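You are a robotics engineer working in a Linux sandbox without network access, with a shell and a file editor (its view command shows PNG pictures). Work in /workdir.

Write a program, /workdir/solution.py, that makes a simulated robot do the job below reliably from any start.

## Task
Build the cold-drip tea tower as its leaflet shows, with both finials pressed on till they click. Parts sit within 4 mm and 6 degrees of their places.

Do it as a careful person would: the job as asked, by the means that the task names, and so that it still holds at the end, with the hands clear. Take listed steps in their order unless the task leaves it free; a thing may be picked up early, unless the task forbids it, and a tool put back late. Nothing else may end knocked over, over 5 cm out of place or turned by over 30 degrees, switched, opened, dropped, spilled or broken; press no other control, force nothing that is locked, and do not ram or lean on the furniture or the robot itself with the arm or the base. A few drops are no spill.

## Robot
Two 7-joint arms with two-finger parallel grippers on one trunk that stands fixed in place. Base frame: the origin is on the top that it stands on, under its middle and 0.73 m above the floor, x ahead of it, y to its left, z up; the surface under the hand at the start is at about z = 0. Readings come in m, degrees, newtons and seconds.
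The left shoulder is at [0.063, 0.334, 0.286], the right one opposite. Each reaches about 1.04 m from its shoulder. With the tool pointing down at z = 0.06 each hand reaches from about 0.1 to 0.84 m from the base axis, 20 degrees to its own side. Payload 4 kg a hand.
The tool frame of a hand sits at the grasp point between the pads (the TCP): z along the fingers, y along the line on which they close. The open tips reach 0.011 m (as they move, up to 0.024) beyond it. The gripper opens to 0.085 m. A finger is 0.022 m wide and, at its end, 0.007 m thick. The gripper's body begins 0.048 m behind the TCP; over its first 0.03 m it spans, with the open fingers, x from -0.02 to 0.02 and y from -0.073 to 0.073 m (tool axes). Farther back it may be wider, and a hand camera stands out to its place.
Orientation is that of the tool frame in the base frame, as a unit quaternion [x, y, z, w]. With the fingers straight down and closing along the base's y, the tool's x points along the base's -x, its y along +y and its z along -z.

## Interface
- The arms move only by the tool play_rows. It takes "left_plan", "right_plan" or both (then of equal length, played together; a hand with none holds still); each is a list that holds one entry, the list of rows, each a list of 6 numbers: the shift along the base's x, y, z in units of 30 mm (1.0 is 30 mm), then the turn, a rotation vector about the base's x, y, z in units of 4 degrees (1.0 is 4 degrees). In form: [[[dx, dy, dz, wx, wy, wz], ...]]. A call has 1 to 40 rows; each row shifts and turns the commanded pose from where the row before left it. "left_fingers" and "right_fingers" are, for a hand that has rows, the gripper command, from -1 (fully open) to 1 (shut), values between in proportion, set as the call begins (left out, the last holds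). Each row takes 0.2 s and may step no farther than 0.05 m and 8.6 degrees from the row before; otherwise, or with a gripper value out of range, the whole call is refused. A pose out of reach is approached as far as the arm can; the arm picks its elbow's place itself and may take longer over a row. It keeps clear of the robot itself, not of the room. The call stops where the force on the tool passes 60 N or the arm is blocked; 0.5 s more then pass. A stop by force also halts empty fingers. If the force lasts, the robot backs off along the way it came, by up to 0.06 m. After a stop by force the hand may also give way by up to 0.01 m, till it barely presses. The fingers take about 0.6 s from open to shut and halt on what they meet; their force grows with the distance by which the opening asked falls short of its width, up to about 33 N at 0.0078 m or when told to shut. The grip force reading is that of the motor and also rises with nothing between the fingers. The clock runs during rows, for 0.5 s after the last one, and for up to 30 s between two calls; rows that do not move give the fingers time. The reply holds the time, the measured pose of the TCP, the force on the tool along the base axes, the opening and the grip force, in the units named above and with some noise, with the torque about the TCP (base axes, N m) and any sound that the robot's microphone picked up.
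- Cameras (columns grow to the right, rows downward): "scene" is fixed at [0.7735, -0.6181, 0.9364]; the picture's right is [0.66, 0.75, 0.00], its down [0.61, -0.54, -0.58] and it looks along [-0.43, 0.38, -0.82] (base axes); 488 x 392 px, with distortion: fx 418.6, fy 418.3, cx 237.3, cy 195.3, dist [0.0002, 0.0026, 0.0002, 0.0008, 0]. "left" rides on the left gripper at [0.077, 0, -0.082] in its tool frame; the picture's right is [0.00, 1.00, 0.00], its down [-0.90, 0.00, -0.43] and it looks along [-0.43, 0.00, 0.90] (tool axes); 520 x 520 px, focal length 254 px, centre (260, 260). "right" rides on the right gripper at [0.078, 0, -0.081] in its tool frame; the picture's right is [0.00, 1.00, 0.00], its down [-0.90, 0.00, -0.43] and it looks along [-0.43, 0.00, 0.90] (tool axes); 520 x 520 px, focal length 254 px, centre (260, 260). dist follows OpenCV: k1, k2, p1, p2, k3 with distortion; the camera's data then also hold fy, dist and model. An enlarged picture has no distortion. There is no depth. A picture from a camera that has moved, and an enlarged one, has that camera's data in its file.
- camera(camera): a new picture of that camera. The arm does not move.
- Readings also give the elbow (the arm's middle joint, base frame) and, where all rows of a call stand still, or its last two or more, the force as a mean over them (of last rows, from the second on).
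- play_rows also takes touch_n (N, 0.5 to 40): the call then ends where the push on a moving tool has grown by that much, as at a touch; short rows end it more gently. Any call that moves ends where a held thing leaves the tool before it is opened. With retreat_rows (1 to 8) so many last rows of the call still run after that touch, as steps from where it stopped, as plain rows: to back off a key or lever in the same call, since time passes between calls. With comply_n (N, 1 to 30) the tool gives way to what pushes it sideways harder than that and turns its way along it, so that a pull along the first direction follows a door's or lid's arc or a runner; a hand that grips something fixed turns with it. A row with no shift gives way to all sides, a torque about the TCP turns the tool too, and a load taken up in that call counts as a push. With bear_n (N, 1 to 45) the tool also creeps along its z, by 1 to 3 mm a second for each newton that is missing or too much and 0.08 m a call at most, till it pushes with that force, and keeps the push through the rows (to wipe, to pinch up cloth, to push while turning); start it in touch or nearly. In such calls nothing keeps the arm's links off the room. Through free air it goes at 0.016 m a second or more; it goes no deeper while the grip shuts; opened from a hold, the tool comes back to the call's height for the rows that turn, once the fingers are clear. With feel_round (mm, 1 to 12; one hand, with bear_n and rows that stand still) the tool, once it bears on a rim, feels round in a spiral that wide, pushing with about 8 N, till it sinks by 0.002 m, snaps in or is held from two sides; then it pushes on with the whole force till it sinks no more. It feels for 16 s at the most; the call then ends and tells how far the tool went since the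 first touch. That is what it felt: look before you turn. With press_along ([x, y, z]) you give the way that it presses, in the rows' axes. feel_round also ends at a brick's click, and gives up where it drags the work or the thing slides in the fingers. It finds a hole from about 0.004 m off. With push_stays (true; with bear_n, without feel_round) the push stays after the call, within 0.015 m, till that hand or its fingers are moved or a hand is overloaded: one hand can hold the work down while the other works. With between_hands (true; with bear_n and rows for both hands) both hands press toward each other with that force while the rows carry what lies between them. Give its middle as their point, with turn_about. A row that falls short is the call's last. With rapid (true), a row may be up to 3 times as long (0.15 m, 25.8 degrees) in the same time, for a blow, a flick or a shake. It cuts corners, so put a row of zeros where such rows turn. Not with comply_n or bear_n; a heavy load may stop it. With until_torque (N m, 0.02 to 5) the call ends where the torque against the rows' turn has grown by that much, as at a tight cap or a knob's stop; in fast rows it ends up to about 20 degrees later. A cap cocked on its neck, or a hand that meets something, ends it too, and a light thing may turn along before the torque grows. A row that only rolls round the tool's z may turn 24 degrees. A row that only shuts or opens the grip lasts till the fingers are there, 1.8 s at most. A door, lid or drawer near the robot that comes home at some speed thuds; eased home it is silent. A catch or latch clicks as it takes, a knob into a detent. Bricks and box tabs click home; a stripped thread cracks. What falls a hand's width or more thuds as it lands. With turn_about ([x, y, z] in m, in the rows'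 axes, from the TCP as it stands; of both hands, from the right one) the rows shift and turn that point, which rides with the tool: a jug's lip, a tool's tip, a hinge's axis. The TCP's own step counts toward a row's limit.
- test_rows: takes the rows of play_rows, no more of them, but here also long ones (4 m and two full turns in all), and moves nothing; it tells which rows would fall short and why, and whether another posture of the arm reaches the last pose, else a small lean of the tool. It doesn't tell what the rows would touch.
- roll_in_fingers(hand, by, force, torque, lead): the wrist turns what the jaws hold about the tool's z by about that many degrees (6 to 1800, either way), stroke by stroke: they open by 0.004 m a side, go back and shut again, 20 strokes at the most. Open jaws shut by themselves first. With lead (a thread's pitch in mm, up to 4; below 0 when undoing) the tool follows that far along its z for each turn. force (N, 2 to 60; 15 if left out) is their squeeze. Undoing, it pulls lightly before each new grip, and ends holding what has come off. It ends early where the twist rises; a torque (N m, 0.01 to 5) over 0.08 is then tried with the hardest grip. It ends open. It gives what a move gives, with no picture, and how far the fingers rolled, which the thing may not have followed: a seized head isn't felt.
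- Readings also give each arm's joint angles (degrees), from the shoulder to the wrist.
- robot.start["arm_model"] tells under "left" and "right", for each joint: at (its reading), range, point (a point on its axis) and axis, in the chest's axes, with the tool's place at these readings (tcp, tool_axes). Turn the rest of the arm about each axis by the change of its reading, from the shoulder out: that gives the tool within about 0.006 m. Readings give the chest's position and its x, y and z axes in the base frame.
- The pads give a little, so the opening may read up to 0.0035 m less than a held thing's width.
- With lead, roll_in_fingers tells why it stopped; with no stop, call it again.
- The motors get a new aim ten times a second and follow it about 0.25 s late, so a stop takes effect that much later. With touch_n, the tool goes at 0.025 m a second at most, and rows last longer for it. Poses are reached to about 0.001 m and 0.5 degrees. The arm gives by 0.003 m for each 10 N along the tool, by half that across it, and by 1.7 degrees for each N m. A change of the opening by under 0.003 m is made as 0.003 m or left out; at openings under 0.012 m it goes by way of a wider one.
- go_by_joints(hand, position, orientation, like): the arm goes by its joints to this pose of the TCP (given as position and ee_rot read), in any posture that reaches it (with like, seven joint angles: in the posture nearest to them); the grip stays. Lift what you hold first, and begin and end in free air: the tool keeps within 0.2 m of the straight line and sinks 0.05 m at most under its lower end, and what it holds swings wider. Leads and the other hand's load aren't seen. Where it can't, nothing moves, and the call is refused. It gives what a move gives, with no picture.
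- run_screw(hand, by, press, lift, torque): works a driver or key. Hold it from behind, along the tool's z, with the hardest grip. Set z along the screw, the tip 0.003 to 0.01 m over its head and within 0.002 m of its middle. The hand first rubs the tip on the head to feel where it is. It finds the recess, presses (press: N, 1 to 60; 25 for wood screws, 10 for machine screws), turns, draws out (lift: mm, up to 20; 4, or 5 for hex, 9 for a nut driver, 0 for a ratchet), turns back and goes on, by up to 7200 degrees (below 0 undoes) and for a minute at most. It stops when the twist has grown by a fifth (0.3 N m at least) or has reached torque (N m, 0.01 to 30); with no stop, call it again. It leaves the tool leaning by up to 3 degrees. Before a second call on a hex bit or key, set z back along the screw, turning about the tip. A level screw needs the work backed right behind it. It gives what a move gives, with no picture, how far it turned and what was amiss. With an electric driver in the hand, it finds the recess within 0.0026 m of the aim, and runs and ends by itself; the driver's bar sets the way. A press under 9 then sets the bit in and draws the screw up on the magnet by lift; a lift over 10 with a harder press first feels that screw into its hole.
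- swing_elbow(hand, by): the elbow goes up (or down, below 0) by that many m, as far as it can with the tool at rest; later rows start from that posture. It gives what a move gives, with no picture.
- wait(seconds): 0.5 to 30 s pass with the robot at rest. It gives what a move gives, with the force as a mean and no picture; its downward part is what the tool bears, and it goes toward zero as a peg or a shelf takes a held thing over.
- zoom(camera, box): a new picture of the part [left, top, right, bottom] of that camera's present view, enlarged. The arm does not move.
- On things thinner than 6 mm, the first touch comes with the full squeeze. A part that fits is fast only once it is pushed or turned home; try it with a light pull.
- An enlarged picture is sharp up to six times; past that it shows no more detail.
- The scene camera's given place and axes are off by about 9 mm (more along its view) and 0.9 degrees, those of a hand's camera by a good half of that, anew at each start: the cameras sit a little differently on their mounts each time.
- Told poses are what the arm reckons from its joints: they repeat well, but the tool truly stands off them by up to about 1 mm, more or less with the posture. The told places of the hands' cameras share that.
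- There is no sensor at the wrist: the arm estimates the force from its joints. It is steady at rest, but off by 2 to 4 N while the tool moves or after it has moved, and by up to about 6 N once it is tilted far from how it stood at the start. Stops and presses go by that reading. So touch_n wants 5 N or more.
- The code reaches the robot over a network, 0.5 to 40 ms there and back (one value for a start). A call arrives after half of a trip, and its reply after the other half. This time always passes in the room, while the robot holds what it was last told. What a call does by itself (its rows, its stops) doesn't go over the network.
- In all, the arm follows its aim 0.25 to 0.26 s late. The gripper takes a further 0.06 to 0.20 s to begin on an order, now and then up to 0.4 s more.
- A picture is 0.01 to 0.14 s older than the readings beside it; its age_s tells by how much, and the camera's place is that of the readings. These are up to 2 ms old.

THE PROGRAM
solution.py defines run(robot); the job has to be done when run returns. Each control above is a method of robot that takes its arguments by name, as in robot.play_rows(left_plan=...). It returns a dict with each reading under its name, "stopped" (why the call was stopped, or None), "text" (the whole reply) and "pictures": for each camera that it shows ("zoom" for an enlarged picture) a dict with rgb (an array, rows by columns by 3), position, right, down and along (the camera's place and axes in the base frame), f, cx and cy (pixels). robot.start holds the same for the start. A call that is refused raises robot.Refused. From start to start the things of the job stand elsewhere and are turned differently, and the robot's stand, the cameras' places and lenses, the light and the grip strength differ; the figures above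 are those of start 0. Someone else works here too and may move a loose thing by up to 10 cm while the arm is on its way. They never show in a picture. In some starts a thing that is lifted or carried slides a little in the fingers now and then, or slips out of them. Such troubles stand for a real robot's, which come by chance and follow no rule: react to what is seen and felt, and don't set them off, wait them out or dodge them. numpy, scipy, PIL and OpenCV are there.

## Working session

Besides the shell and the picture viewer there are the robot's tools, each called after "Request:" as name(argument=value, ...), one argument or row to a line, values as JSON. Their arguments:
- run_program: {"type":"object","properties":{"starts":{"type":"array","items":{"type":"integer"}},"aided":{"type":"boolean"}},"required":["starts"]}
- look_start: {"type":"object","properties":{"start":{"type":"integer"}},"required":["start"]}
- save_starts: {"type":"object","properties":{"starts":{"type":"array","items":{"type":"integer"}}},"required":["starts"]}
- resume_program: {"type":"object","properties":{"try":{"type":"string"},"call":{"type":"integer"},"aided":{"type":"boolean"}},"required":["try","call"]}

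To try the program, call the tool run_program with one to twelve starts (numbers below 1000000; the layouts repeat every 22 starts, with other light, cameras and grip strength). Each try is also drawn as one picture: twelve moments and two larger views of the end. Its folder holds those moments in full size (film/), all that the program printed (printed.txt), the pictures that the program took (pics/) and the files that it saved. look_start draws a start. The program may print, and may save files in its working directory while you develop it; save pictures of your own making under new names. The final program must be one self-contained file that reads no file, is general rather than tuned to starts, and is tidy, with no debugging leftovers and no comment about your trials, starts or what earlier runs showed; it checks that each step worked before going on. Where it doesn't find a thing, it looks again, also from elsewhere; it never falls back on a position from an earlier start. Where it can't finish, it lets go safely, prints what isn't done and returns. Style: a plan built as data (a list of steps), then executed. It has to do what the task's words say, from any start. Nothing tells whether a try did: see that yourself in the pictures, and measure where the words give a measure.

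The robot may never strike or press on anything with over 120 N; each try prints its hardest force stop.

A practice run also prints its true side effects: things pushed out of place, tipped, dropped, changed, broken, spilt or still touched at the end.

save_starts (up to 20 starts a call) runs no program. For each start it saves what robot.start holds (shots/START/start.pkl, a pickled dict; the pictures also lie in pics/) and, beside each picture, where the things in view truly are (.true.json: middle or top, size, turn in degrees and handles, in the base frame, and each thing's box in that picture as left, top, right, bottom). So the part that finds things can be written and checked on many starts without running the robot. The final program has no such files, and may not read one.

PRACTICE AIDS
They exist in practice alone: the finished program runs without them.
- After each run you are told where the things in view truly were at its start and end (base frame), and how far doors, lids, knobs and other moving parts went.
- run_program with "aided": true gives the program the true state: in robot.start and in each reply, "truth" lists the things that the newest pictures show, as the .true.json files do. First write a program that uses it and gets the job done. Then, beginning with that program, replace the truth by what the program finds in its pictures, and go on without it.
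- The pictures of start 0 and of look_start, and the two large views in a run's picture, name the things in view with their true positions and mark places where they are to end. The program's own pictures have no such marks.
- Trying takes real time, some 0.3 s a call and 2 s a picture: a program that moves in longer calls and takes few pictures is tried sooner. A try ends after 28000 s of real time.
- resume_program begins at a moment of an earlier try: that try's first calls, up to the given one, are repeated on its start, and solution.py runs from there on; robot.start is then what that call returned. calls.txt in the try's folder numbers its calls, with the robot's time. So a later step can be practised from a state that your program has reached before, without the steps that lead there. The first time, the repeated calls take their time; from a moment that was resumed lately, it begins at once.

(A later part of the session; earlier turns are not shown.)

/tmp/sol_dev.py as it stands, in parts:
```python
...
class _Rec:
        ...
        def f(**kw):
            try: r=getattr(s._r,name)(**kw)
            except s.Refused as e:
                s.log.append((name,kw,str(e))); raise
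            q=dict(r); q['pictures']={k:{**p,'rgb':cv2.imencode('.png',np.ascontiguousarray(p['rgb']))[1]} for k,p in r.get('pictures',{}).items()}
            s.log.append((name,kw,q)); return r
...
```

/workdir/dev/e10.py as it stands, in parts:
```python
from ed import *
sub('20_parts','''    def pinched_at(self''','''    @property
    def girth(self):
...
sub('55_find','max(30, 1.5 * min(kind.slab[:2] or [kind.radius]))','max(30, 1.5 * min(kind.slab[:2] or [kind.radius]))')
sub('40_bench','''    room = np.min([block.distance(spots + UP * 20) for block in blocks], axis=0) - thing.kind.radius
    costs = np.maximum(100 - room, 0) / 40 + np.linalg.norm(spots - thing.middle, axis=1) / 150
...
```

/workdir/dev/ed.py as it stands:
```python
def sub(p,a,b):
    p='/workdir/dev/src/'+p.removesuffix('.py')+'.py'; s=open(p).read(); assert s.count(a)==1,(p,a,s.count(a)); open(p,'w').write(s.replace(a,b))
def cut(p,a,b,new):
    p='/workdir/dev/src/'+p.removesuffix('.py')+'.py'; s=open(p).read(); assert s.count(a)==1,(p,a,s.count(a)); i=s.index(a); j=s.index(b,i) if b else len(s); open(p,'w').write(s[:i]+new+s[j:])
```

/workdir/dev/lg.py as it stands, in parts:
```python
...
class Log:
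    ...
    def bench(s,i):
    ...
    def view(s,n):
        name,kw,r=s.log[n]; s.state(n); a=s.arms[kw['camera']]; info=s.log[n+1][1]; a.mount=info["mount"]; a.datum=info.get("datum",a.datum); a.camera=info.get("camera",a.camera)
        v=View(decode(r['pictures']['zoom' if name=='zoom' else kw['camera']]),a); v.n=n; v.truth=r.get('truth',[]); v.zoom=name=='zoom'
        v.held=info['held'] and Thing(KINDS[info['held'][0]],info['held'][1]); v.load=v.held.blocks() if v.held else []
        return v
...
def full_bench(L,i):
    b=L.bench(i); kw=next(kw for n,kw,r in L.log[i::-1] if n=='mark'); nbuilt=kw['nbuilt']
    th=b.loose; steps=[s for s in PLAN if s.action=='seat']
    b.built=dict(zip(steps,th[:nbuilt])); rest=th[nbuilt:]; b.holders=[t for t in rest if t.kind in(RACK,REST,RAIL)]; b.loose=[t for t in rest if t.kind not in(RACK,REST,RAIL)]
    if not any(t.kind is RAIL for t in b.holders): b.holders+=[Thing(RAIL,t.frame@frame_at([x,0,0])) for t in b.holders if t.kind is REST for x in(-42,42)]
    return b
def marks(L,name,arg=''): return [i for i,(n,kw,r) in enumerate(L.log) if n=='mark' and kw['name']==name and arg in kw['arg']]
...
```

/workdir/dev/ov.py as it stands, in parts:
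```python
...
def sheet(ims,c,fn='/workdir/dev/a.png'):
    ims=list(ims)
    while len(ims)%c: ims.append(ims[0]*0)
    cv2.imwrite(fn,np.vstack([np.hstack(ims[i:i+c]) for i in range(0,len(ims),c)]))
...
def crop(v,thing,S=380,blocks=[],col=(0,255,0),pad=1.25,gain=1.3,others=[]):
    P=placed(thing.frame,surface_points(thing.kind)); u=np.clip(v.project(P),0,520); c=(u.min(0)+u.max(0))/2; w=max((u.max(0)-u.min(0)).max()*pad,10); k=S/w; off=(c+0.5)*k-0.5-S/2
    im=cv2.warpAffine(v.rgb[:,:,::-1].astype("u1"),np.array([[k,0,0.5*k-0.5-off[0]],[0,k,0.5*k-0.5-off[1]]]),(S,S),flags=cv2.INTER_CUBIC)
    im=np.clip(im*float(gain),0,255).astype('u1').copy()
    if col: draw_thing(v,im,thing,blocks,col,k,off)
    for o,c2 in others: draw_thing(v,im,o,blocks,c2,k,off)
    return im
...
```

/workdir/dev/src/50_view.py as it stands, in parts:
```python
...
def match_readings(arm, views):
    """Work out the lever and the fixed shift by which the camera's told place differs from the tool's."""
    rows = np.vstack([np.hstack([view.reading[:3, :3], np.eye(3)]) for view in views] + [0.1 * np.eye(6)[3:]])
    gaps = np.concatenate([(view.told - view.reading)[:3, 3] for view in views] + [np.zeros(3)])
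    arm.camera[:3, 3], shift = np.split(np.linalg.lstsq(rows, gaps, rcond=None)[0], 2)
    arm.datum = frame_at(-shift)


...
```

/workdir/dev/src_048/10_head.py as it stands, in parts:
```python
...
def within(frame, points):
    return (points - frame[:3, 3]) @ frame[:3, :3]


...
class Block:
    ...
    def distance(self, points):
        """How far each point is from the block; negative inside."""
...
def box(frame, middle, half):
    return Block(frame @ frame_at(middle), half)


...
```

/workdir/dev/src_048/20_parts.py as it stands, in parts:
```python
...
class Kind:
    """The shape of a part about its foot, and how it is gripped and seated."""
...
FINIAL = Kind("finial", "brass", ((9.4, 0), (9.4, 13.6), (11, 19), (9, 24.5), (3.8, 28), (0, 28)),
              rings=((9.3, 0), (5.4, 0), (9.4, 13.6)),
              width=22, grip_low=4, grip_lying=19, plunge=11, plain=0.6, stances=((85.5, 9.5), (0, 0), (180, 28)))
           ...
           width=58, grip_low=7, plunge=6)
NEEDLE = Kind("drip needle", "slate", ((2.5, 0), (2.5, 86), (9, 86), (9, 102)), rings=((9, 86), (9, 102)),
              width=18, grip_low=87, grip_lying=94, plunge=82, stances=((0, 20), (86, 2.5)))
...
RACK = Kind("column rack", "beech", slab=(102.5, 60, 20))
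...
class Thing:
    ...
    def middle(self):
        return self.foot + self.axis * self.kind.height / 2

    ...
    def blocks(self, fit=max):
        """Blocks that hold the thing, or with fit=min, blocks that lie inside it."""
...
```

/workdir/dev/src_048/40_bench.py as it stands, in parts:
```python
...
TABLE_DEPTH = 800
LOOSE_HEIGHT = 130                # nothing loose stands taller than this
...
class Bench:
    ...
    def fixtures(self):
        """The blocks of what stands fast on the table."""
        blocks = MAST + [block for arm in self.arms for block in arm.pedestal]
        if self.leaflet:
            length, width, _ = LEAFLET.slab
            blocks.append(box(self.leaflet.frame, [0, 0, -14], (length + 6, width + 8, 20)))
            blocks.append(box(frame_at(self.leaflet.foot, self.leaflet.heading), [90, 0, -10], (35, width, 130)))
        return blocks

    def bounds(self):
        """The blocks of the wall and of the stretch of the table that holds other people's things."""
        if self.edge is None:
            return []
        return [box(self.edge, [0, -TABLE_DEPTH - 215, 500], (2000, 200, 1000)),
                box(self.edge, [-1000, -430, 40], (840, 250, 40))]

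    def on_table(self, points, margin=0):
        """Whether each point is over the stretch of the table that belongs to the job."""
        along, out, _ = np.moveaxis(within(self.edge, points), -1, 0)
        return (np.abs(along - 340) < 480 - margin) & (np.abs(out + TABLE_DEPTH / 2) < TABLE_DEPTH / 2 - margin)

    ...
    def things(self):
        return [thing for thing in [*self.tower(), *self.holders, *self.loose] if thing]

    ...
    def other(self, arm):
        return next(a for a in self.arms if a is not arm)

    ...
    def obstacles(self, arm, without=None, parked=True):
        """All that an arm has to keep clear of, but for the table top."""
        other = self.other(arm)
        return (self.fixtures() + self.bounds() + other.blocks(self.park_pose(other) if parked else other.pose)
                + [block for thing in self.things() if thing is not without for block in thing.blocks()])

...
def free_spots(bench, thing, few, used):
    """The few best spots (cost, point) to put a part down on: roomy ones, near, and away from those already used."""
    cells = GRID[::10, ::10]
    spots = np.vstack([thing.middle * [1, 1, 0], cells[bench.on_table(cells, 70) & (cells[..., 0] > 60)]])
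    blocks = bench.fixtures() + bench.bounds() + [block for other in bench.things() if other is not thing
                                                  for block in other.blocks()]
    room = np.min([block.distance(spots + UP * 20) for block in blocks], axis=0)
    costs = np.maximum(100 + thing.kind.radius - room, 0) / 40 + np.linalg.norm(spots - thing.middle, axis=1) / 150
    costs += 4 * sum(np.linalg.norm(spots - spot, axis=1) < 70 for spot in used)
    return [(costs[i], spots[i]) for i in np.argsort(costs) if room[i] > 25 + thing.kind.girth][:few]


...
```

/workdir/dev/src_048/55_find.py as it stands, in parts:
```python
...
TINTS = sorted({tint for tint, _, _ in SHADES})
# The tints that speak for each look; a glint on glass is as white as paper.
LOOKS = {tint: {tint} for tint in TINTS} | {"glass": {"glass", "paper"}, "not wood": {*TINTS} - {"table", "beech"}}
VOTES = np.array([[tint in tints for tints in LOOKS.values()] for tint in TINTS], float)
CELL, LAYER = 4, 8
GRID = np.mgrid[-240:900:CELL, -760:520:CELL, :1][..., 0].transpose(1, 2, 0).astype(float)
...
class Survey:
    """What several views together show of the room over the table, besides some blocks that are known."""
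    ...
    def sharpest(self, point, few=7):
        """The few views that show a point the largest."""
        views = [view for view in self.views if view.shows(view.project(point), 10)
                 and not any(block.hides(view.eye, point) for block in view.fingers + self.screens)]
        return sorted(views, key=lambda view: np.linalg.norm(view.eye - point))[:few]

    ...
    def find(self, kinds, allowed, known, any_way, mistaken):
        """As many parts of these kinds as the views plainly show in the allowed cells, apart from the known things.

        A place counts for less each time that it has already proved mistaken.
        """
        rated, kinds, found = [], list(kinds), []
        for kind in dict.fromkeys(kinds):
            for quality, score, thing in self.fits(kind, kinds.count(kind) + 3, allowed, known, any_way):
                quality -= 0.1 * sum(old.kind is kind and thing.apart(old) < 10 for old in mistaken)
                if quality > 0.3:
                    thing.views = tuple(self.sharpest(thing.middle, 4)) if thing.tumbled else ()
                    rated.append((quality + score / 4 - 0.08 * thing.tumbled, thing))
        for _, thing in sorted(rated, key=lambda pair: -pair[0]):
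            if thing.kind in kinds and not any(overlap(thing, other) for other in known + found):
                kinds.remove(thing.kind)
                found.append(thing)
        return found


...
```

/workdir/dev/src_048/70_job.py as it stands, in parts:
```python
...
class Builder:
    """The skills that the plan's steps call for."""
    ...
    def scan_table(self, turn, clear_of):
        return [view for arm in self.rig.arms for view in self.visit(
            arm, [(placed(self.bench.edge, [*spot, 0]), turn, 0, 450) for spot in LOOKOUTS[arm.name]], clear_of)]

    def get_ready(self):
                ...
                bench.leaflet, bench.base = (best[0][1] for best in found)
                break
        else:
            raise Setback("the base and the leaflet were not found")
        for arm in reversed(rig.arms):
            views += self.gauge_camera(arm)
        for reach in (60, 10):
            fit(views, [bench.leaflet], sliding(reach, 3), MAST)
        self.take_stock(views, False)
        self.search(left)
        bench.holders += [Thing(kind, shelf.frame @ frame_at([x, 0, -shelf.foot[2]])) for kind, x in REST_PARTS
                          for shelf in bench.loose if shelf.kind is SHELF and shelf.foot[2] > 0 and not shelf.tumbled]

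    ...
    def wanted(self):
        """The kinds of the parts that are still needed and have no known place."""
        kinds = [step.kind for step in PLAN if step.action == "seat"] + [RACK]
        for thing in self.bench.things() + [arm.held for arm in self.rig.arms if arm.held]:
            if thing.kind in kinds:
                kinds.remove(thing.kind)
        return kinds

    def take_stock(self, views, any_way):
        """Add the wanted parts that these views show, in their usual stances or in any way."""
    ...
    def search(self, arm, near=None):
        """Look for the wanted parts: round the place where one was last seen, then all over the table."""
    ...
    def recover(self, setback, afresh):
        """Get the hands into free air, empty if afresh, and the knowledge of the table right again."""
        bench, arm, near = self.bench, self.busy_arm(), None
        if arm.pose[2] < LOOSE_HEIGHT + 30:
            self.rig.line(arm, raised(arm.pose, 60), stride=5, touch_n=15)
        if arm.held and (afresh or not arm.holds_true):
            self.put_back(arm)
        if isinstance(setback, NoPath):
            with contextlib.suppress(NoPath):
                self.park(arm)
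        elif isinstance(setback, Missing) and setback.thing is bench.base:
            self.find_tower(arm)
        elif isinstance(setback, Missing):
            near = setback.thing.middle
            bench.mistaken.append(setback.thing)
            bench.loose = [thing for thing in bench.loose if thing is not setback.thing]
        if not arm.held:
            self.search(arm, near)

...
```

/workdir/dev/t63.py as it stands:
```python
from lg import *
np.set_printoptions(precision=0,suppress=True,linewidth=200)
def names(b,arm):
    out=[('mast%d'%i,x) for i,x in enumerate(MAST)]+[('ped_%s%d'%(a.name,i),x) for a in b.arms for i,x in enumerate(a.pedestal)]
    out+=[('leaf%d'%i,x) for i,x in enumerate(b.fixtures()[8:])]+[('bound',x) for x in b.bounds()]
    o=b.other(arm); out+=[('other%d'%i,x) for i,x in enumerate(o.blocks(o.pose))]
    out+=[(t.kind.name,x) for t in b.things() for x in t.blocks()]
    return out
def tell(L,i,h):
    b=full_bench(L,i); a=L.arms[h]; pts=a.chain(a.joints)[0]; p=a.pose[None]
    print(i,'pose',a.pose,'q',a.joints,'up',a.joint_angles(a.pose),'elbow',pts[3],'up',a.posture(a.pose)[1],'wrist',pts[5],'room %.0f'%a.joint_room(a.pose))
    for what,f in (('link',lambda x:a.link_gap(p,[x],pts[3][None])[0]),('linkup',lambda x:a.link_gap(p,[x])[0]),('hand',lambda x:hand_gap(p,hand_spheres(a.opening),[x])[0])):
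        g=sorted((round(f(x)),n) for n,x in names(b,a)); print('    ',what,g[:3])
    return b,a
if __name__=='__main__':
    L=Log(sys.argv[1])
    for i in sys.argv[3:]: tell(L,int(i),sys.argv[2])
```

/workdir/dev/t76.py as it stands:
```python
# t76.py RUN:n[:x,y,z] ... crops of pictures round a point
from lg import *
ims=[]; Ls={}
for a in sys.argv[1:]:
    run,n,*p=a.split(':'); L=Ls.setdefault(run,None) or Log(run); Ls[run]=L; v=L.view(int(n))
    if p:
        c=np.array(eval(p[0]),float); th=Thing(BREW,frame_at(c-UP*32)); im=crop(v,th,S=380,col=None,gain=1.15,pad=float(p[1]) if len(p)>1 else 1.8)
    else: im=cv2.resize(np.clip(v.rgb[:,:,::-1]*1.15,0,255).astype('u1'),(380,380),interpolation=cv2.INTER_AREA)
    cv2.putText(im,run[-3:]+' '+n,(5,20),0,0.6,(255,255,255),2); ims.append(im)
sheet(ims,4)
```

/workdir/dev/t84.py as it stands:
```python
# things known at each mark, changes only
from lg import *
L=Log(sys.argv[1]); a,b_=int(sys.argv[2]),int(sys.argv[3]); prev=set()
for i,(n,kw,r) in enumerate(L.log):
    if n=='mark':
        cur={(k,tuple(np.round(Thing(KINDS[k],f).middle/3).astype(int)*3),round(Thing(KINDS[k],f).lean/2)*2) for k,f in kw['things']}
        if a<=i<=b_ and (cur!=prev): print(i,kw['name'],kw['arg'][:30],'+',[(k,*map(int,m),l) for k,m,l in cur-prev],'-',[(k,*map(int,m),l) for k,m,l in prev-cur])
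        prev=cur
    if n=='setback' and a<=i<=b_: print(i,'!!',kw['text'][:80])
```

```bash
cd /workdir/dev; export OMP_NUM_THREADS=1; python t76.py 046_start335:1075:544,-75,5:4 046_start335:1081:544,-75,5:4 046_start349:1096:381,-188,5:4 046_start349:1102:381,-188,5:4 046_start342:737:-5,89,24:3 046_start342:743:-5,89,24:3 046_start345:1803:441,-112,25:3 046_start345:1809:441,-112,25:3; python t84.py 046_start349 1060 1900 | cut -c1-200;  python t84.py 046_start345 1790 2300 | cut -c1-200; python t84.py 046_start335 1060 1300 | cut -c1-200; python lg.py 046_start349 1070 1093 | cut -c1-200
```

```text
1091 !! the shelf is not where it was
1092 recover the shelf is not where it was + [] - [('shelf', 363, -195, 15, 24)]
1155 seat panel 6: seat the shelf + [('shelf', 381, -189, 6, 0), ('finial', 300, -156, 12, 86)] - [('finial', 294, -156, 12, 86)]
1220 put_down  + [] - [('finial', 300, -156, 12, 86)]
1225 let_go  + [('finial', 279, -201, 12, 86)] - []
1293 put_down  + [] - [('finial', 279, -201, 12, 86)]
1298 let_go  + [('finial', 198, -39, 12, 86)] - []
1317 !! the shelf cannot be reached
1319 search  + [] - [('shelf', 381, -189, 6, 0)]
1380 seat panel 6: seat the shelf + [('shelf', 381, -189, 6, 0), ('finial', 201, -39, 12, 86)] - [('finial', 198, -39, 12, 86)]
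1395 !! the shelf cannot be reached
1397 search  + [] - [('shelf', 381, -189, 6, 0)]
1458 seat panel 6: seat the shelf + [('shelf', 381, -189, 6, 0)] - []
1473 !! the shelf cannot be reached
1475 search  + [] - [('shelf', 381, -189, 6, 0)]
1536 seat panel 6: seat the shelf + [('shelf', 381, -189, 6, 0)] - []
1551 !! the shelf cannot be reached
1553 search  + [] - [('shelf', 381, -189, 6, 0)]
1614 seat panel 6: seat the shelf + [('drip needle', 570, -171, 72, 0), ('shelf', 378, -186, 21, 0), ('lid', 252, 99, 9, 0)] - [('lid', 252, 102, 9, 0), ('drip needle', 570, -168, 72, 0)]
1620 pick  + [('shelf', 378, -189, 21, 0)] - [('shelf', 378, -186, 21, 0)]
1637 !! the shelf is not where it was
1638 recover the shelf is not where it was + [('shelf', 378, -192, 21, 0)] - [('shelf', 378, -189, 21, 0)]
1640 search  + [] - [('shelf', 378, -192, 21, 0)]
1701 seat panel 6: seat the shelf + [('lid', 252, 102, 9, 0), ('shelf', 414, -240, 6, 0), ('drip needle', 570, -168, 72, 0)] - [('drip needle', 570, -171, 72, 0), ('lid', 252, 99, 9, 0)]
1716 !! the shelf is not where it was
1718 search  + [] - [('shelf', 414, -240, 6, 0)]
1855 seat panel 6: seat the shelf + [('finial', 108, 6, 12, 86), ('shelf', 399, -216, 6, 0)] - [('finial', 108, 9, 12, 86)]
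1870 !! the shelf is not where it was
1794 line_up  + [] - [('drip needle', 519, -180, 72, 0)]
1799 !! the drip needle is not where it was
1822 seat panel 8: seat the drip needle + [('drip needle', 453, -123, 21, 80)] - []
1837 shift  + [('drip needle', 441, -111, 24, 80)] - [('drip needle', 453, -123, 21, 80)]
1860 !! the drip needle cannot be reached
1862 search  + [] - [('drip needle', 441, -111, 24, 80)]
1890 seat panel 8: seat the drip needle + [('drip needle', 441, -111, 27, 84)] - []
1913 !! the drip needle cannot be reached
1914 recover the drip needle cannot be reac + [('drip needle', 441, -111, 24, 82)] - [('drip needle', 441, -111, 27, 84)]
1915 search  + [] - [('drip needle', 441, -111, 24, 82)]
1944 seat panel 8: seat the drip needle + [('drip needle', -12, 81, 18, 74)] - []
1959 pick  + [('drip needle', -21, 81, 21, 74)] - [('drip needle', -12, 81, 18, 74)]
1971 shift  + [('drip needle', -30, 87, 18, 102)] - [('drip needle', -21, 81, 21, 74)]
1994 !! the drip needle is not where it was
1996 search  + [] - [('drip needle', -30, 87, 18, 102)]
2033 seat panel 8: seat the drip needle + [('drip needle', -183, -18, 18, 70)] - []
2047 shift  + [('drip needle', -168, -21, 21, 74)] - [('drip needle', -183, -18, 18, 70)]
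2060 !! the drip needle is not where it was
2063 search  + [] - [('drip needle', -168, -21, 21, 74)]
2112 seat panel 8: seat the drip needle + [('drip needle', -192, -39, 15, 98)] - []
2124 !! the drip needle is not where it was
2126 search  + [] - [('drip needle', -192, -39, 15, 98)]
2175 seat panel 8: seat the drip needle + [('drip needle', -225, 99, 24, 108)] - []
2184 !! the drip needle is not where it was
2186 search  + [] - [('drip needle', -225, 99, 24, 108)]
2244 seat panel 8: seat the drip needle + [('drip needle', -141, 18, 27, 60)] - []
2262 !! the drip needle cannot be reached
2263 stand_back  + [('drip needle', -147, 6, 27, 60)] - [('drip needle', -141, 18, 27, 60)]
1066 line_up  + [] - [('shelf', 567, 6, 21, 0)]
1071 !! the shelf is not where it was
1128 seat panel 6: seat the shelf + [('shelf', 543, -75, 6, 0), ('finial', 309, 264, 12, 86)] - [('finial', 309, 267, 12, 86)]
1143 !! the shelf cannot be reached
1145 search  + [] - [('shelf', 543, -75, 6, 0)]
1188 seat panel 6: seat the shelf + [('shelf', 543, -75, 6, 0)] - []
1203 !! the shelf cannot be reached
1205 search  + [] - [('shelf', 543, -75, 6, 0)]
1258 seat panel 6: seat the shelf + [('shelf', 543, -75, 6, 0)] - []
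1273 !! the shelf cannot be reached
1275 search  + [] - [('shelf', 543, -75, 6, 0)]
1071    fit fit_tumbled shelf 1 q 0.73 [-0.3  0.  -0.3] [ 0.2  0.6 -0.3]
1072    fit sight shelf 1 q 0.86 [0.  0.1 0. ] [ 0. -0. -0.]
1073 camera left 
1075    fit <genexpr> water glass 1 q 0.49 [0.1 0.5 0. ] [0. 0. 0.]
1076 play l 15 {'touch_n': 8} t749 [ 365.  -196.2   87.9  -59.8   14.3] o74.1 f [1. 1. 2.] q3 -19  
1077 zoom left [126, 73, 394, 341]
1079    fit fit_tumbled shelf 1 q 0.69 [-0.1  0.3  0.3] [-0.2  0.   0. ]
1080    fit sight shelf 1 q 0.80 [0.1 0.3 0. ] [ 0. -0. -0.]
1081 play l 1  t750 [ 365.  -196.4   88.2  -59.8   14.2] o74.1 f [1. 1. 2.] q3 -19  
1082 play l 13 {'touch_n': 8} t753 [ 364.5 -196.3   28.4  -59.8   14.3] o74.1 f [ 0. -1.  2.] q3 -18  
1083 zoom left [98, 96, 426, 424]
1085    fit fit_tumbled shelf 1 q 0.71 [-0.1  0.1 -0. ] [-0.6  0.1 -0.1]
1086    fit sight shelf 1 q 0.79 [-0.1  0.1  0. ] [ 0. -0.  0.]
1087 play l 1  t754 [ 364.5 -196.4   28.4  -59.8   14.2] o74.1 f [ 0. -1.  2.] q3 -18  
1088 play l 1 {'fingers': 1.0} t756 [ 364.5 -196.4   28.5  -59.8   14.2] o55.2 f [ 0. -1.  2.] q3 -18  
1089 play l 7  t757 [ 364.4 -196.    50.   -60.    14.1] o0.0 f [ 1. -0. -0.] q3 -20 stopped in row 3 (left hand): the held thing left  
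1090 wait r 0 {'seconds': 1} t759 [ 386.2 -525.1  428.   -31.3    0.2] o33.9 f [1. 0. 0.] q3 1  
1091 !! {'text': 'the shelf is not where it was', 'where': ['seat', 'fetch', 'shift', '_pick', 'pick', 'rise', 'slide', 'arrive', 'check_hold']}
1092 ## recover the shelf is not where it was
```

View /workdir/dev/a.png

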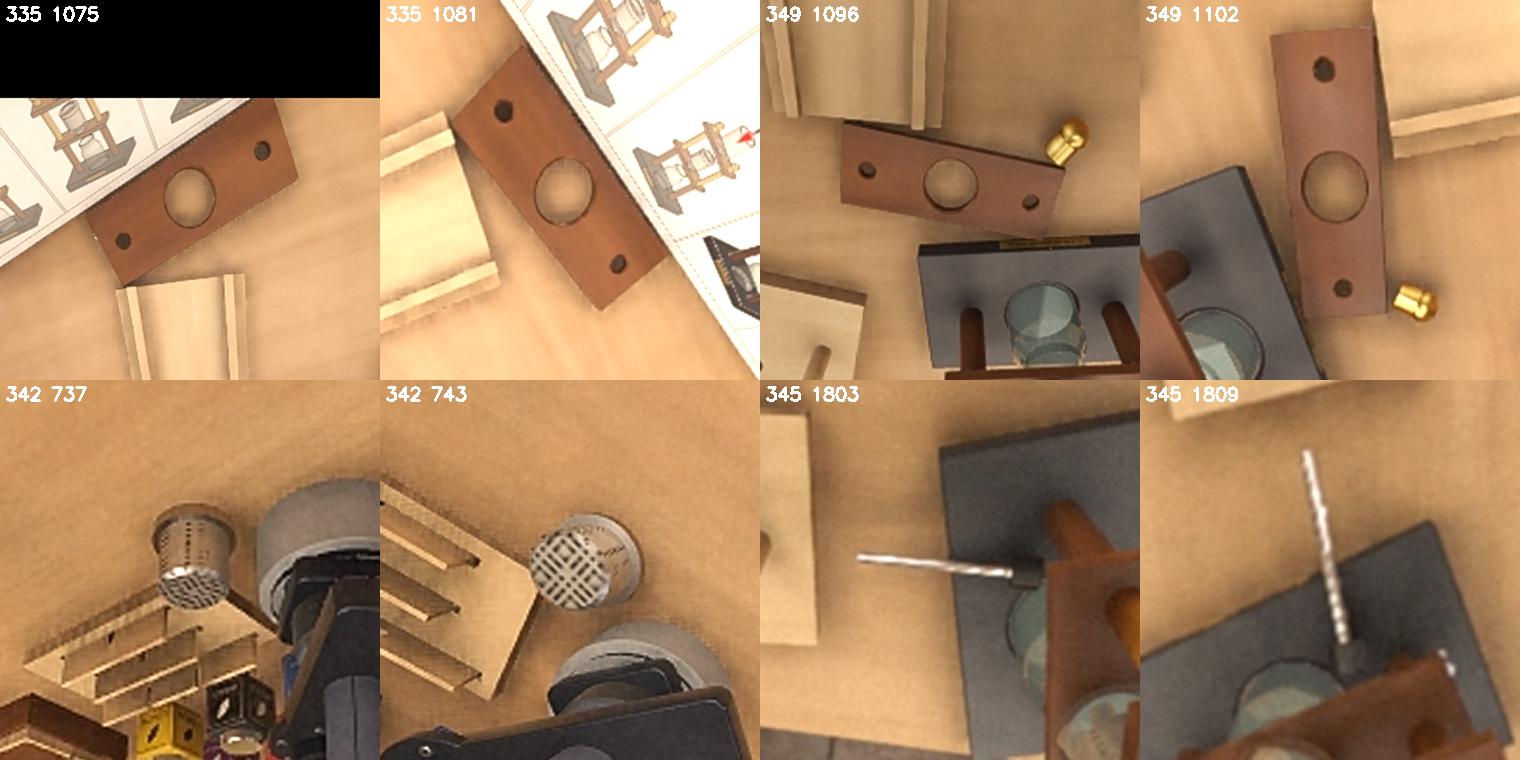

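```bash
cd /workdir/dev; export OMP_NUM_THREADS=1; cat ev.py; python ev.py '03[2347]*' 2>&1 | cut -c1-170 | head -70; python ev.py '043*' | cut -c1-170 | head -50
```

```text
from lg import *
import re
for run in sorted(glob.glob('/workdir/runs/'+sys.argv[1]+'/log.pkl')):
    run=run.split('/')[-2]; st,log=read(run); out=[]; hard=None; step=''
    for i,(n,kw,r) in enumerate(log):
        if n=='mark' and kw['name'] in('seat','press'): step=kw['arg'][18:]
        if n=='setback': out.append('%d %s !! %s %s'%(i,step,kw['text'][:34],'>'.join(kw['where'][1:])))
        if isinstance(r,str): out.append('%d REFUSED %s'%(i,r[:150]))
        if isinstance(r,dict) and 'text' in r:
            t=r['text']; m=re.search('hardest press.*',t); hard=m.group(0) if m else hard
            for l in t.split('\n'):
                if 'leant' in l or 'heard' in l and 'snap' not in l or 'out of reach' in l: out.append('%d %s %s'%(i,step,l[:150]))
            if r.get('stopped') and 'force on the t' not in r['stopped'] or r.get('stopped') and 'touch_n' not in kw:
                h='left' if 'left_plan' in kw else 'right'; out.append('%d %s z%.0f %s'%(i,step,r[h+'_position'][2]*1000,r['stopped'][:90]))
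    print('==',run,hard or ''); print('\n'.join(out))
== 032_start140 

== 032_start141 
454 leaf basket !! the leaf basket is not where it wa fetch>pick>take_hold>sight
== 032_start142 

== 032_start143 

== 032_start144 

== 032_start145 

== 032_start146 
711 finial (first) !! the finial is not where it was fetch>shift>pick>take_hold>sight
== 032_start147 
503 brass column (first) !! the brass column has slipped down  fetch>pick>rise>slide>arrive>check_hold
541 brass column (first) heard: thud
541 brass column (first) z234 stopped in row 7 (right hand): the held thing left the tool; the commanded pose is now the
543 brass column (first) !! the brass column is not where it w <genexpr>>offer>line_up>overlook>go>arrive>check_hold
718 shelf z173 stopped in row 5 (right hand): the held thing left the tool; the commanded pose is now the
720 shelf !! the shelf is not where it was <genexpr>>offer>line_up>overlook>go>arrive>check_hold
1045 finial (second) !! the finial is not where it was fetch>shift>pick>take_hold>sight
== 033_start148 
166 flask !! the flask is not where it was fetch>pick>take_hold>sight
== 033_start149 
923 finial (second) !! no clear path for the right hand fetch>shift>put_down>lower>check_links>refuse
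== 033_start150 

== 033_start151 
121 flask !! the flask is not where it was fetch>pick>take_hold>sight
883 finial (first) !! no clear path for the right hand fetch>pick>take_hold>slide>check_links>refuse
1056 finial (second) z47 stopped in row 11 (left hand): the held thing left the tool; the commanded pose is now the
1058 finial (second) !! the finial is not where it was fetch>shift>put_down>lower>arrive>check_hold
== 033_start152 

== 033_start153 
981 finial (second) z77 stopped in row 6 (left hand): the held thing left the tool; the commanded pose is now the 
983 finial (second) !! the finial is not where it was fetch>shift>pick>rise>slide>arrive>check_hold
== 033_start154 
1140 water glass !! the water glass has turned in the  <genexpr>>offer>line_up
== 033_start155 
695 finial (first) !! the finial is not where it was fetch>shift>pick>take_hold>sight
== 034_start156 

== 034_start157 
139 flask !! no clear path for the left hand <genexpr>>offer>line_up>go>refuse
141 flask left hand out of reach, approached as far as the arm can: row 6 (row 6: joint 4 at its end (1 is at the shoulder); short by 0.006 m and 0.0 degrees)
929 finial (second) z126 stopped in row 18 (left hand): the held thing left the tool; the commanded pose is now the
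931 finial (second) !! the finial is not where it was fetch>shift>put_down>go>arrive>check_hold
== 034_start158 
200 walnut column (first) !! the walnut column has slipped down fetch>pick>rise>slide>arrive>check_hold
== 034_start159 
766 finial (first) !! the finial is not where it was fetch>pick>take_hold>sight
900 finial (second) !! no clear path for the right hand fetch>shift>pick>take_hold>overlook>go>refuse
913 finial (second) !! no clear path for the right hand fetch>shift>pick>take_hold>overlook>go>refuse
1113 finial (second) !! no clear path for the left hand fetch>pick>take_hold>slide>check_links>refuse
== 034_start160 
937 finial (second) !! no clear path for the right hand fetch>shift>pick>take_hold>slide>check_links>refuse
1189 lid !! the lid is not where it was fetch>pick>take_hold>sight
== 034_start161 

== 034_start214 
177 walnut column (first) !! the walnut column is not where it  fetch>pick>take_hold>sight
== 034_start215 
775 finial (first) z223 stopped in row 8 (right hand): the held thing left the tool; the commanded pose is now the
777 finial (first) !! the finial is not where it was <genexpr>>offer>line_up>overlook>go>arrive>check_hold
1018 finial (second) !! no clear path for the right hand fetch>shift>put_down>lower>check_links>refuse
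1085 finial (second) the right upper arm leant on something, up to 13 N
1086 finial (second) the right upper arm leant on something, up to 12 N
1087 finial (second) !! no clear path for the right hand fetch>shift>put_down>lower>arrive>refuse
== 043_start266 
892 finial (second) left hand out of reach, approached as far as the arm can: row 1
== 043_start269 
718 finial (first) left hand out of reach, approached as far as the arm can: row 1
844 finial (second) !! no clear path for the right hand fetch>shift>pick>take_hold>overlook>go>refuse
857 finial (second) !! no clear path for the right hand fetch>shift>pick>take_hold>overlook>go>refuse
== 043_start270 
625 shelf z92 stopped in row 7 (right hand): the held thing left the tool; the commanded pose is now the
627 shelf !! the shelf is not where it was fetch>pick>rise>slide>arrive>check_hold
== 043_start272 
43  right hand out of reach, approached as far as the arm can: row 1
718 finial (first) left hand out of reach, approached as far as the arm can: row 1
904 finial (second) right hand out of reach, approached as far as the arm can: row 1
== 043_start278 

== 043_start280 
122 flask !! the flask is not where it was fetch>pick>take_hold>sight
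== 043_start281 
373 brew glass !! the brew glass is not where it was fetch>pick>take_hold>sight
933 finial (second) right hand out of reach, approached as far as the arm can: row 1
934 finial (second) right hand out of reach, approached as far as the arm can: row 1
== 043_start283 

== 043_start285 
989 finial (second) left hand out of reach, approached as far as the arm can: row 1
1071 finial (second) !! the finial has turned in the finge <genexpr>>offer>line_up
1130 finial (second) z150 stopped in row 9 (left hand): the held thing left the tool; the commanded pose is now the 
1132 finial (second) !! the finial is not where it was <genexpr>>offer>line_up>overlook>go>arrive>check_hold
1459 drip needle heard: thud
1459 drip needle z376 stopped in row 8 (right hand): the held thing left the tool; the commanded pose is now the
1461 drip needle !! the drip needle is not where it wa <genexpr>>offer>line_up>overlook>go>arrive>check_hold
1505 drip needle !! the drip needle is not where it wa fetch>shift>pick>take_hold>sight
1563 drip needle !! the drip needle is not where it wa fetch>shift>pick>take_hold>sight
1629 drip needle !! the drip needle is not where it wa fetch>pick>take_hold>sight
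1659 drip needle !! the drip needle is not where it wa fetch>pick>take_hold>sight
1775 drip needle !! no drip needle was found fetch
1840 drip needle !! the drip needle is not where it wa fetch>shift>examine>sight
1891 drip needle !! the drip needle is not where it wa fetch>shift>pick>take_hold>sight
1948 drip needle !! the drip needle is not where it wa fetch>shift>examine>sight
2012 drip needle !! the drip needle is not where it wa fetch>shift>pick>take_hold>sight
2085 drip needle !! no clear path for the right hand fetch>pick>take_hold>overlook>go>refuse
2091 drip needle !! no clear path for the right hand fetch>pick>take_hold>overlook>go>refuse
2114 drip needle !! the drip needle is not where it wa fetch>shift>examine>sight
2205 drip needle !! the drip needle is not where it wa fetch>pick>take_hold>sight
2250 drip needle !! the drip needle cannot be reached fetch>shift
2287 drip needle !! no clear path for the right hand fetch>pick>take_hold>overlook>go>refuse
== 043_start299 
618 shelf z257 stopped in row 6 (right hand): the held thing left the tool; the commanded pose is now the
620 shelf !! the shelf is not where it was <genexpr>>offer>line_up>overlook>go>arrive>check_hold
743 finial (first) z119 stopped in row 8 (right hand): the held thing left the tool; the commanded pose is now the
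```

```bash
cd /workdir/dev; export OMP_NUM_THREADS=1; cat > e12.py <<'EOF'
from ed import *
sub('20_parts','Kind("drip needle", "slate",','Kind("drip needle", "grey",')
sub('55_find','''LOOKS = {tint: {tint} for tint in TINTS} | {"glass": {"glass", "paper"}, "not wood": {*TINTS} - {"table", "beech"}}
''','''LOOKS = {tint: {tint} for tint in TINTS} | {
    "glass": {"glass", "paper"}, "grey": {"slate", "paper", "leaves", "other"}, "not wood": {*TINTS} - {"table", "beech"}}
''')
sub('55_find','''LOOKS = {tint: {tint} for tint in TINTS} | {
    "glass": {"glass", "paper"}, "grey": {"slate", "paper", "leaves", "other"}, "not wood": {*TINTS} - {"table", "beech"}}
''','''LOOKS = {tint: {tint} for tint in TINTS} | {"glass": {"glass", "paper"}, "grey": {"slate", "paper", "leaves", "other"},
                                            "not wood": {*TINTS} - {"table", "beech"}}
''')
sub('55_find','''                if quality > 0.3:
''','''                if quality > 0.3 and all(block.distance(thing.middle) > 0 for block in self.screens):
''')
sub('40_bench','''        """The blocks of what stands fast on the table."""''','''        """The blocks of what stands fast on the table: the robot, the leaflet and other people's things."""''')
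sub('40_bench','''(35, width, 130)))
''','''(35, width, 130)))
            blocks.append(box(self.edge, [-1070, -545, 30], (1000, 255, 50)))
''')
cut('40_bench','    def bounds(self):','    def on_table(','''    def wall(self):
        """The block of the wall behind the table, once that has been found."""
        return [] if self.edge is None else [box(self.edge, [0, -TABLE_DEPTH - 215, 500], (2000, 200, 1000))]

''')
sub('40_bench','self.fixtures() + self.bounds() + other','self.fixtures() + self.wall() + other')
sub('40_bench','''    blocks = bench.fixtures() + bench.bounds() + [block for other in bench.things() if other is not thing
                                                  for block in other.blocks()]
''','''    blocks = bench.fixtures() + [block for other in bench.things() if other is not thing for block in other.blocks()]
''')
sub('70_job','''        self.take_stock(views, False)
        self.search(left)
''','''        for turn in (None, 50, -50):
            if set(self.wanted()) - {RACK}:
                views += [] if turn is None else self.scan_table(turn, LOOSE_HEIGHT)
                self.take_stock(views, False)
        self.search(left)
''')
sub('70_job','''            near = setback.thing.middle
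            bench.mistaken.append(setback.thing)
''','''            bench.mistaken.append(setback.thing)
            near = setback.thing.middle if len(bench.mistaken) < 4 else None
''')
EOF
python e12.py; grep -n "bounds" src/* *.py | head; cat > t88.py <<'EOF'
# the first stock, offline, against what the run went on with
from lg import *
runs=[f.split('/')[-2] for f in sorted(glob.glob('/workdir/runs/0[34]*/log.pkl'))]; runs=[r for r in runs if r[:3] in('033','034','037','043','045','046')]
for run in runs[::-1][int(sys.argv[1])::2]:
    L=Log(run); end=marks(L,'search')[0]; vs=[L.view(kw['n']) for n,kw,r in L.log[:end] if n=='view']; ref=full_bench(L,marks(L,'seat')[0]); b=full_bench(L,end)
    for a in b.arms: match_readings(a,[v for v in vs if v.arm is a and not v.zoom])
    vs=[v for v in vs if not v.zoom]; b.loose=[]; b.holders=[]
    B=Builder.__new__(Builder); B.bench=b; B.rig=type('R',(),dict(arms=b.arms)); rec=[]
    f0=Survey.fits
    def spy(s,kind,*a):
        r=f0(s,kind,*a); rec.extend(r); return r
    Survey.fits=spy; B.take_stock(vs,False); Survey.fits=f0
    out=[]
    for t in b.loose:
        d=min([np.linalg.norm(o.middle-t.middle) for o in ref.loose if o.kind is t.kind] or [999]); q,sc=next((q,sc) for q,sc,x in rec if x is t)
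        rival=max([q2+s2/4 for q2,s2,x in rec if x.kind is t.kind and all(np.linalg.norm(x.middle-o.middle)>25 for o in b.loose)] or [0])
        if d>5 or q<0.38 or sc<0.22 or rival>q+sc/4-0.12 or t.kind is NEEDLE: out.append('%s d%.0f q%.2f s%.2f r%.2f'%(t.kind.name[:6],d,q,sc,rival))
    print(run,[k.name for k in B.wanted()],out,flush=True)
EOF
(timeout 560 python t88.py 0 > o1.txt 2>&1 & timeout 560 python t88.py 1 > o2.txt 2>&1; wait); cat o1.txt o2.txt | tr -d "'"
```

```text
e12.py:20:cut('40_bench','    def bounds(self):','    def on_table(','''    def wall(self):
e12.py:25:sub('40_bench','self.fixtures() + self.bounds() + other','self.fixtures() + self.wall() + other')
e12.py:26:sub('40_bench','''    blocks = bench.fixtures() + bench.bounds() + [block for other in bench.things() if other is not thing
t63.py:5:    out+=[('leaf%d'%i,x) for i,x in enumerate(b.fixtures()[8:])]+[('bound',x) for x in b.bounds()]
046_start349 [] [drip n d0 q0.51 s0.73 r0.40]
046_start342 [] [drip n d0 q0.58 s0.78 r0.37]
046_start335 [] [drip n d0 q0.48 s0.65 r0.28]
045_start325 [] [drip n d0 q0.50 s0.76 r0.34]
045_start317 [] [drip n d0 q0.47 s0.72 r0.31, brew g d0 q0.38 s0.45 r0.00]
045_start312 [] [drip n d0 q0.49 s0.75 r0.46]
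043_start307 [] [drip n d0 q0.54 s0.74 r0.31]
043_start299 [] [drip n d0 q0.48 s0.73 r0.38]
043_start283 [] [drip n d0 q0.47 s0.74 r0.35, brass  d0 q0.51 s0.57 r0.55]
043_start280 [] [drip n d0 q0.51 s0.63 r0.33, walnut d0 q0.52 s0.16 r0.31, finial d0 q0.42 s0.54 r0.49]
043_start272 [] [finial d0 q0.62 s0.56 r0.65, drip n d0 q0.48 s0.68 r0.34]
043_start269 [] [drip n d0 q0.54 s0.69 r0.35]
037_start277 [] [drip n d0 q0.51 s0.77 r0.33]
037_start259 [] [drip n d0 q0.51 s0.76 r0.34]
037_start256 [] [drip n d0 q0.51 s0.75 r0.40]
037_start254 [] [drip n d0 q0.53 s0.74 r0.29, finial d2 q0.41 s0.47 r0.44]
037_start252 [] [drip n d0 q0.52 s0.73 r0.33, finial d0 q0.47 s0.54 r0.50]
037_start250 [] [drip n d0 q0.50 s0.78 r0.43]
034_start241 [] [drip n d0 q0.52 s0.75 r0.31]
034_start225 [] [drip n d0 q0.50 s0.68 r0.35]
034_start215 [] [drip n d0 q0.49 s0.72 r0.29]
034_start161 [] [drip n d0 q0.51 s0.75 r0.45]
034_start159 [] [drip n d0 q0.53 s0.70 r0.28]
034_start157 [] [drip n d0 q0.43 s0.73 r0.30, finial d0 q0.44 s0.51 r0.50]
033_start155 [] [finial d0 q0.62 s0.59 r0.66, finial d524 q0.63 s0.27 r0.66, drip n d0 q0.47 s0.72 r0.40]
033_start153 [] [drip n d0 q0.51 s0.73 r0.26]
033_start151 [] [drip n d0 q0.53 s0.72 r0.40]
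033_start149 [] [drip n d0 q0.46 s0.72 r0.31]
046_start345 [] [drip n d0 q0.49 s0.81 r0.39]
046_start338 [] [drip n d722 q0.51 s0.65 r0.33]
046_start331 [] [drip n d0 q0.45 s0.71 r0.33]
045_start321 [] [drip n d0 q0.52 s0.73 r0.35]
045_start314 [] [drip n d0 q0.47 s0.71 r0.31]
045_start310 [] [drip n d0 q0.45 s0.74 r0.33]
043_start300 [] [drip n d0 q0.55 s0.78 r0.38]
043_start285 [] [drip n d0 q0.56 s0.76 r0.32]
043_start281 [] [drip n d0 q0.44 s0.75 r0.27]
043_start278 [] [drip n d0 q0.62 s0.77 r0.36]
043_start270 [] [drip n d0 q0.43 s0.68 r0.37]
043_start266 [] [drip n d0 q0.54 s0.74 r0.26]
037_start263 [] [drip n d0 q0.56 s0.72 r0.31]
037_start258 [] [drip n d0 q0.52 s0.70 r0.27, walnut d0 q0.32 s0.36 r0.32]
037_start255 [] [drip n d0 q0.45 s0.73 r0.41]
037_start253 [] [drip n d0 q0.49 s0.76 r0.35, walnut d0 q0.31 s0.39 r0.00]
037_start251 [] [drip n d0 q0.49 s0.73 r0.39]
037_start247 [] [drip n d0 q0.44 s0.73 r0.34]
034_start233 [] [drip n d0 q0.38 s0.72 r0.32]
034_start219 [] [drip n d0 q0.52 s0.76 r0.28]
034_start214 [] [drip n d0 q0.57 s0.71 r0.31, walnut d13 q0.54 s0.33 r0.32]
034_start160 [] [drip n d0 q0.55 s0.67 r0.36]
034_start158 [] [drip n d0 q0.51 s0.76 r0.42, finial d1 q0.43 s0.55 r0.47]
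034_start156 [] [drip n d0 q0.56 s0.74 r0.27]
033_start154 [] [drip n d0 q0.51 s0.74 r0.29]
033_start152 [] [drip n d0 q0.55 s0.75 r0.35]
033_start150 [] [drip n d0 q0.57 s0.70 r0.36]
033_start148 [walnut column] [drip n d0 q0.49 s0.71 r0.27]
```

```bash
cd /workdir/dev; export OMP_NUM_THREADS=1; sed -i 's/b.bounds()/b.wall()/' t63.py; cat > t89.py <<'EOF'
from lg import *
ims=[]
for run,kn in [a.split(':') for a in sys.argv[1:]]:
    L=Log(run); end=marks(L,'search')[0]; vs=[L.view(kw['n']) for n,kw,r in L.log[:end] if n=='view']; ref=full_bench(L,marks(L,'seat')[0]); b=full_bench(L,end)
    for a in b.arms: match_readings(a,[v for v in vs if v.arm is a and not v.zoom])
    vs=[v for v in vs if not v.zoom]; b.loose=[]; b.holders=[]
    B=Builder.__new__(Builder); B.bench=b; B.rig=type('R',(),dict(arms=b.arms)); rec=[]
    f0=Survey.fits
    def spy(s,kind,*a):
        r=f0(s,kind,*a); rec.extend((*x,s) for x in r); return r
    Survey.fits=spy; B.take_stock(vs,False); Survey.fits=f0
    print(run,[t.middle.round() for t in ref.loose if t.kind.name==kn])
    for q,sc,x,s in rec:
        if x.kind.name==kn:
            print('  ',x.middle.round(),within(b.edge,x.middle).round(),'q%.2f s%.2f'%(q,sc),x in b.loose,len(s.sharpest(x.middle)))
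            if s.sharpest(x.middle): ims.append(crop(s.sharpest(x.middle)[0],x,S=200,gain=1.1,pad=3 if x.kind is FINIAL else 1.5))
sheet(ims,10)
EOF
python t89.py 033_start155:finial 043_start272:finial "033_start148:walnut column" "037_start253:walnut column"
```

```text
033_start155 [array([379., -20.,  11.]), array([182., 127.,  11.])]
   [379. -20.  11.] [ 379. -404.   11.] q0.62 s0.59 True 7
   [182. 127.  11.] [ 182. -257.   11.] q0.52 s0.53 False 7
   [615. 217.  11.] [ 615. -167.   11.] q0.35 s0.31 False 5
   [689. 236.  11.] [ 689. -148.   11.] q0.39 s0.31 False 4
   [811. 277.  11.] [ 811. -107.   11.] q0.63 s0.27 True 1
043_start272 [array([266., 176.,  11.]), array([271., 235.,  11.])]
   [271. 235.  11.] [ 267. -156.   11.] q0.62 s0.56 True 7
   [266. 176.  11.] [ 263. -216.   11.] q0.66 s0.55 True 7
   [616. 243.  11.] [ 611. -143.   11.] q0.35 s0.42 False 7
   [695. 242.  11.] [ 691. -142.   11.] q0.31 s0.36 False 5
   [773. 344.  11.] [767. -39.  11.] q0.58 s0.31 False 1
033_start148 [array([ 638., -262.,   66.]), array([ 689., -329.,   66.])]
   [ 669. -305.   66.] [689. -75.  66.] q0.27 s0.38 False 3
   [ 638. -262.   66.] [636. -66.  66.] q0.49 s0.38 True 4
   [441.   3.  66.] [309. -19.  66.] q0.18 s0.17 False 7
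   [396. -57.  66.] [320. -92.  66.] q0.29 s0.15 False 7
037_start253 [array([ 632., -270.,   66.]), array([ 659., -324.,   66.])]
   [ 659. -324.   66.] [695. -95.  66.] q0.31 s0.39 True 2
   [ 632. -270.   66.] [638. -76.  66.] q0.54 s0.36 True 3
```

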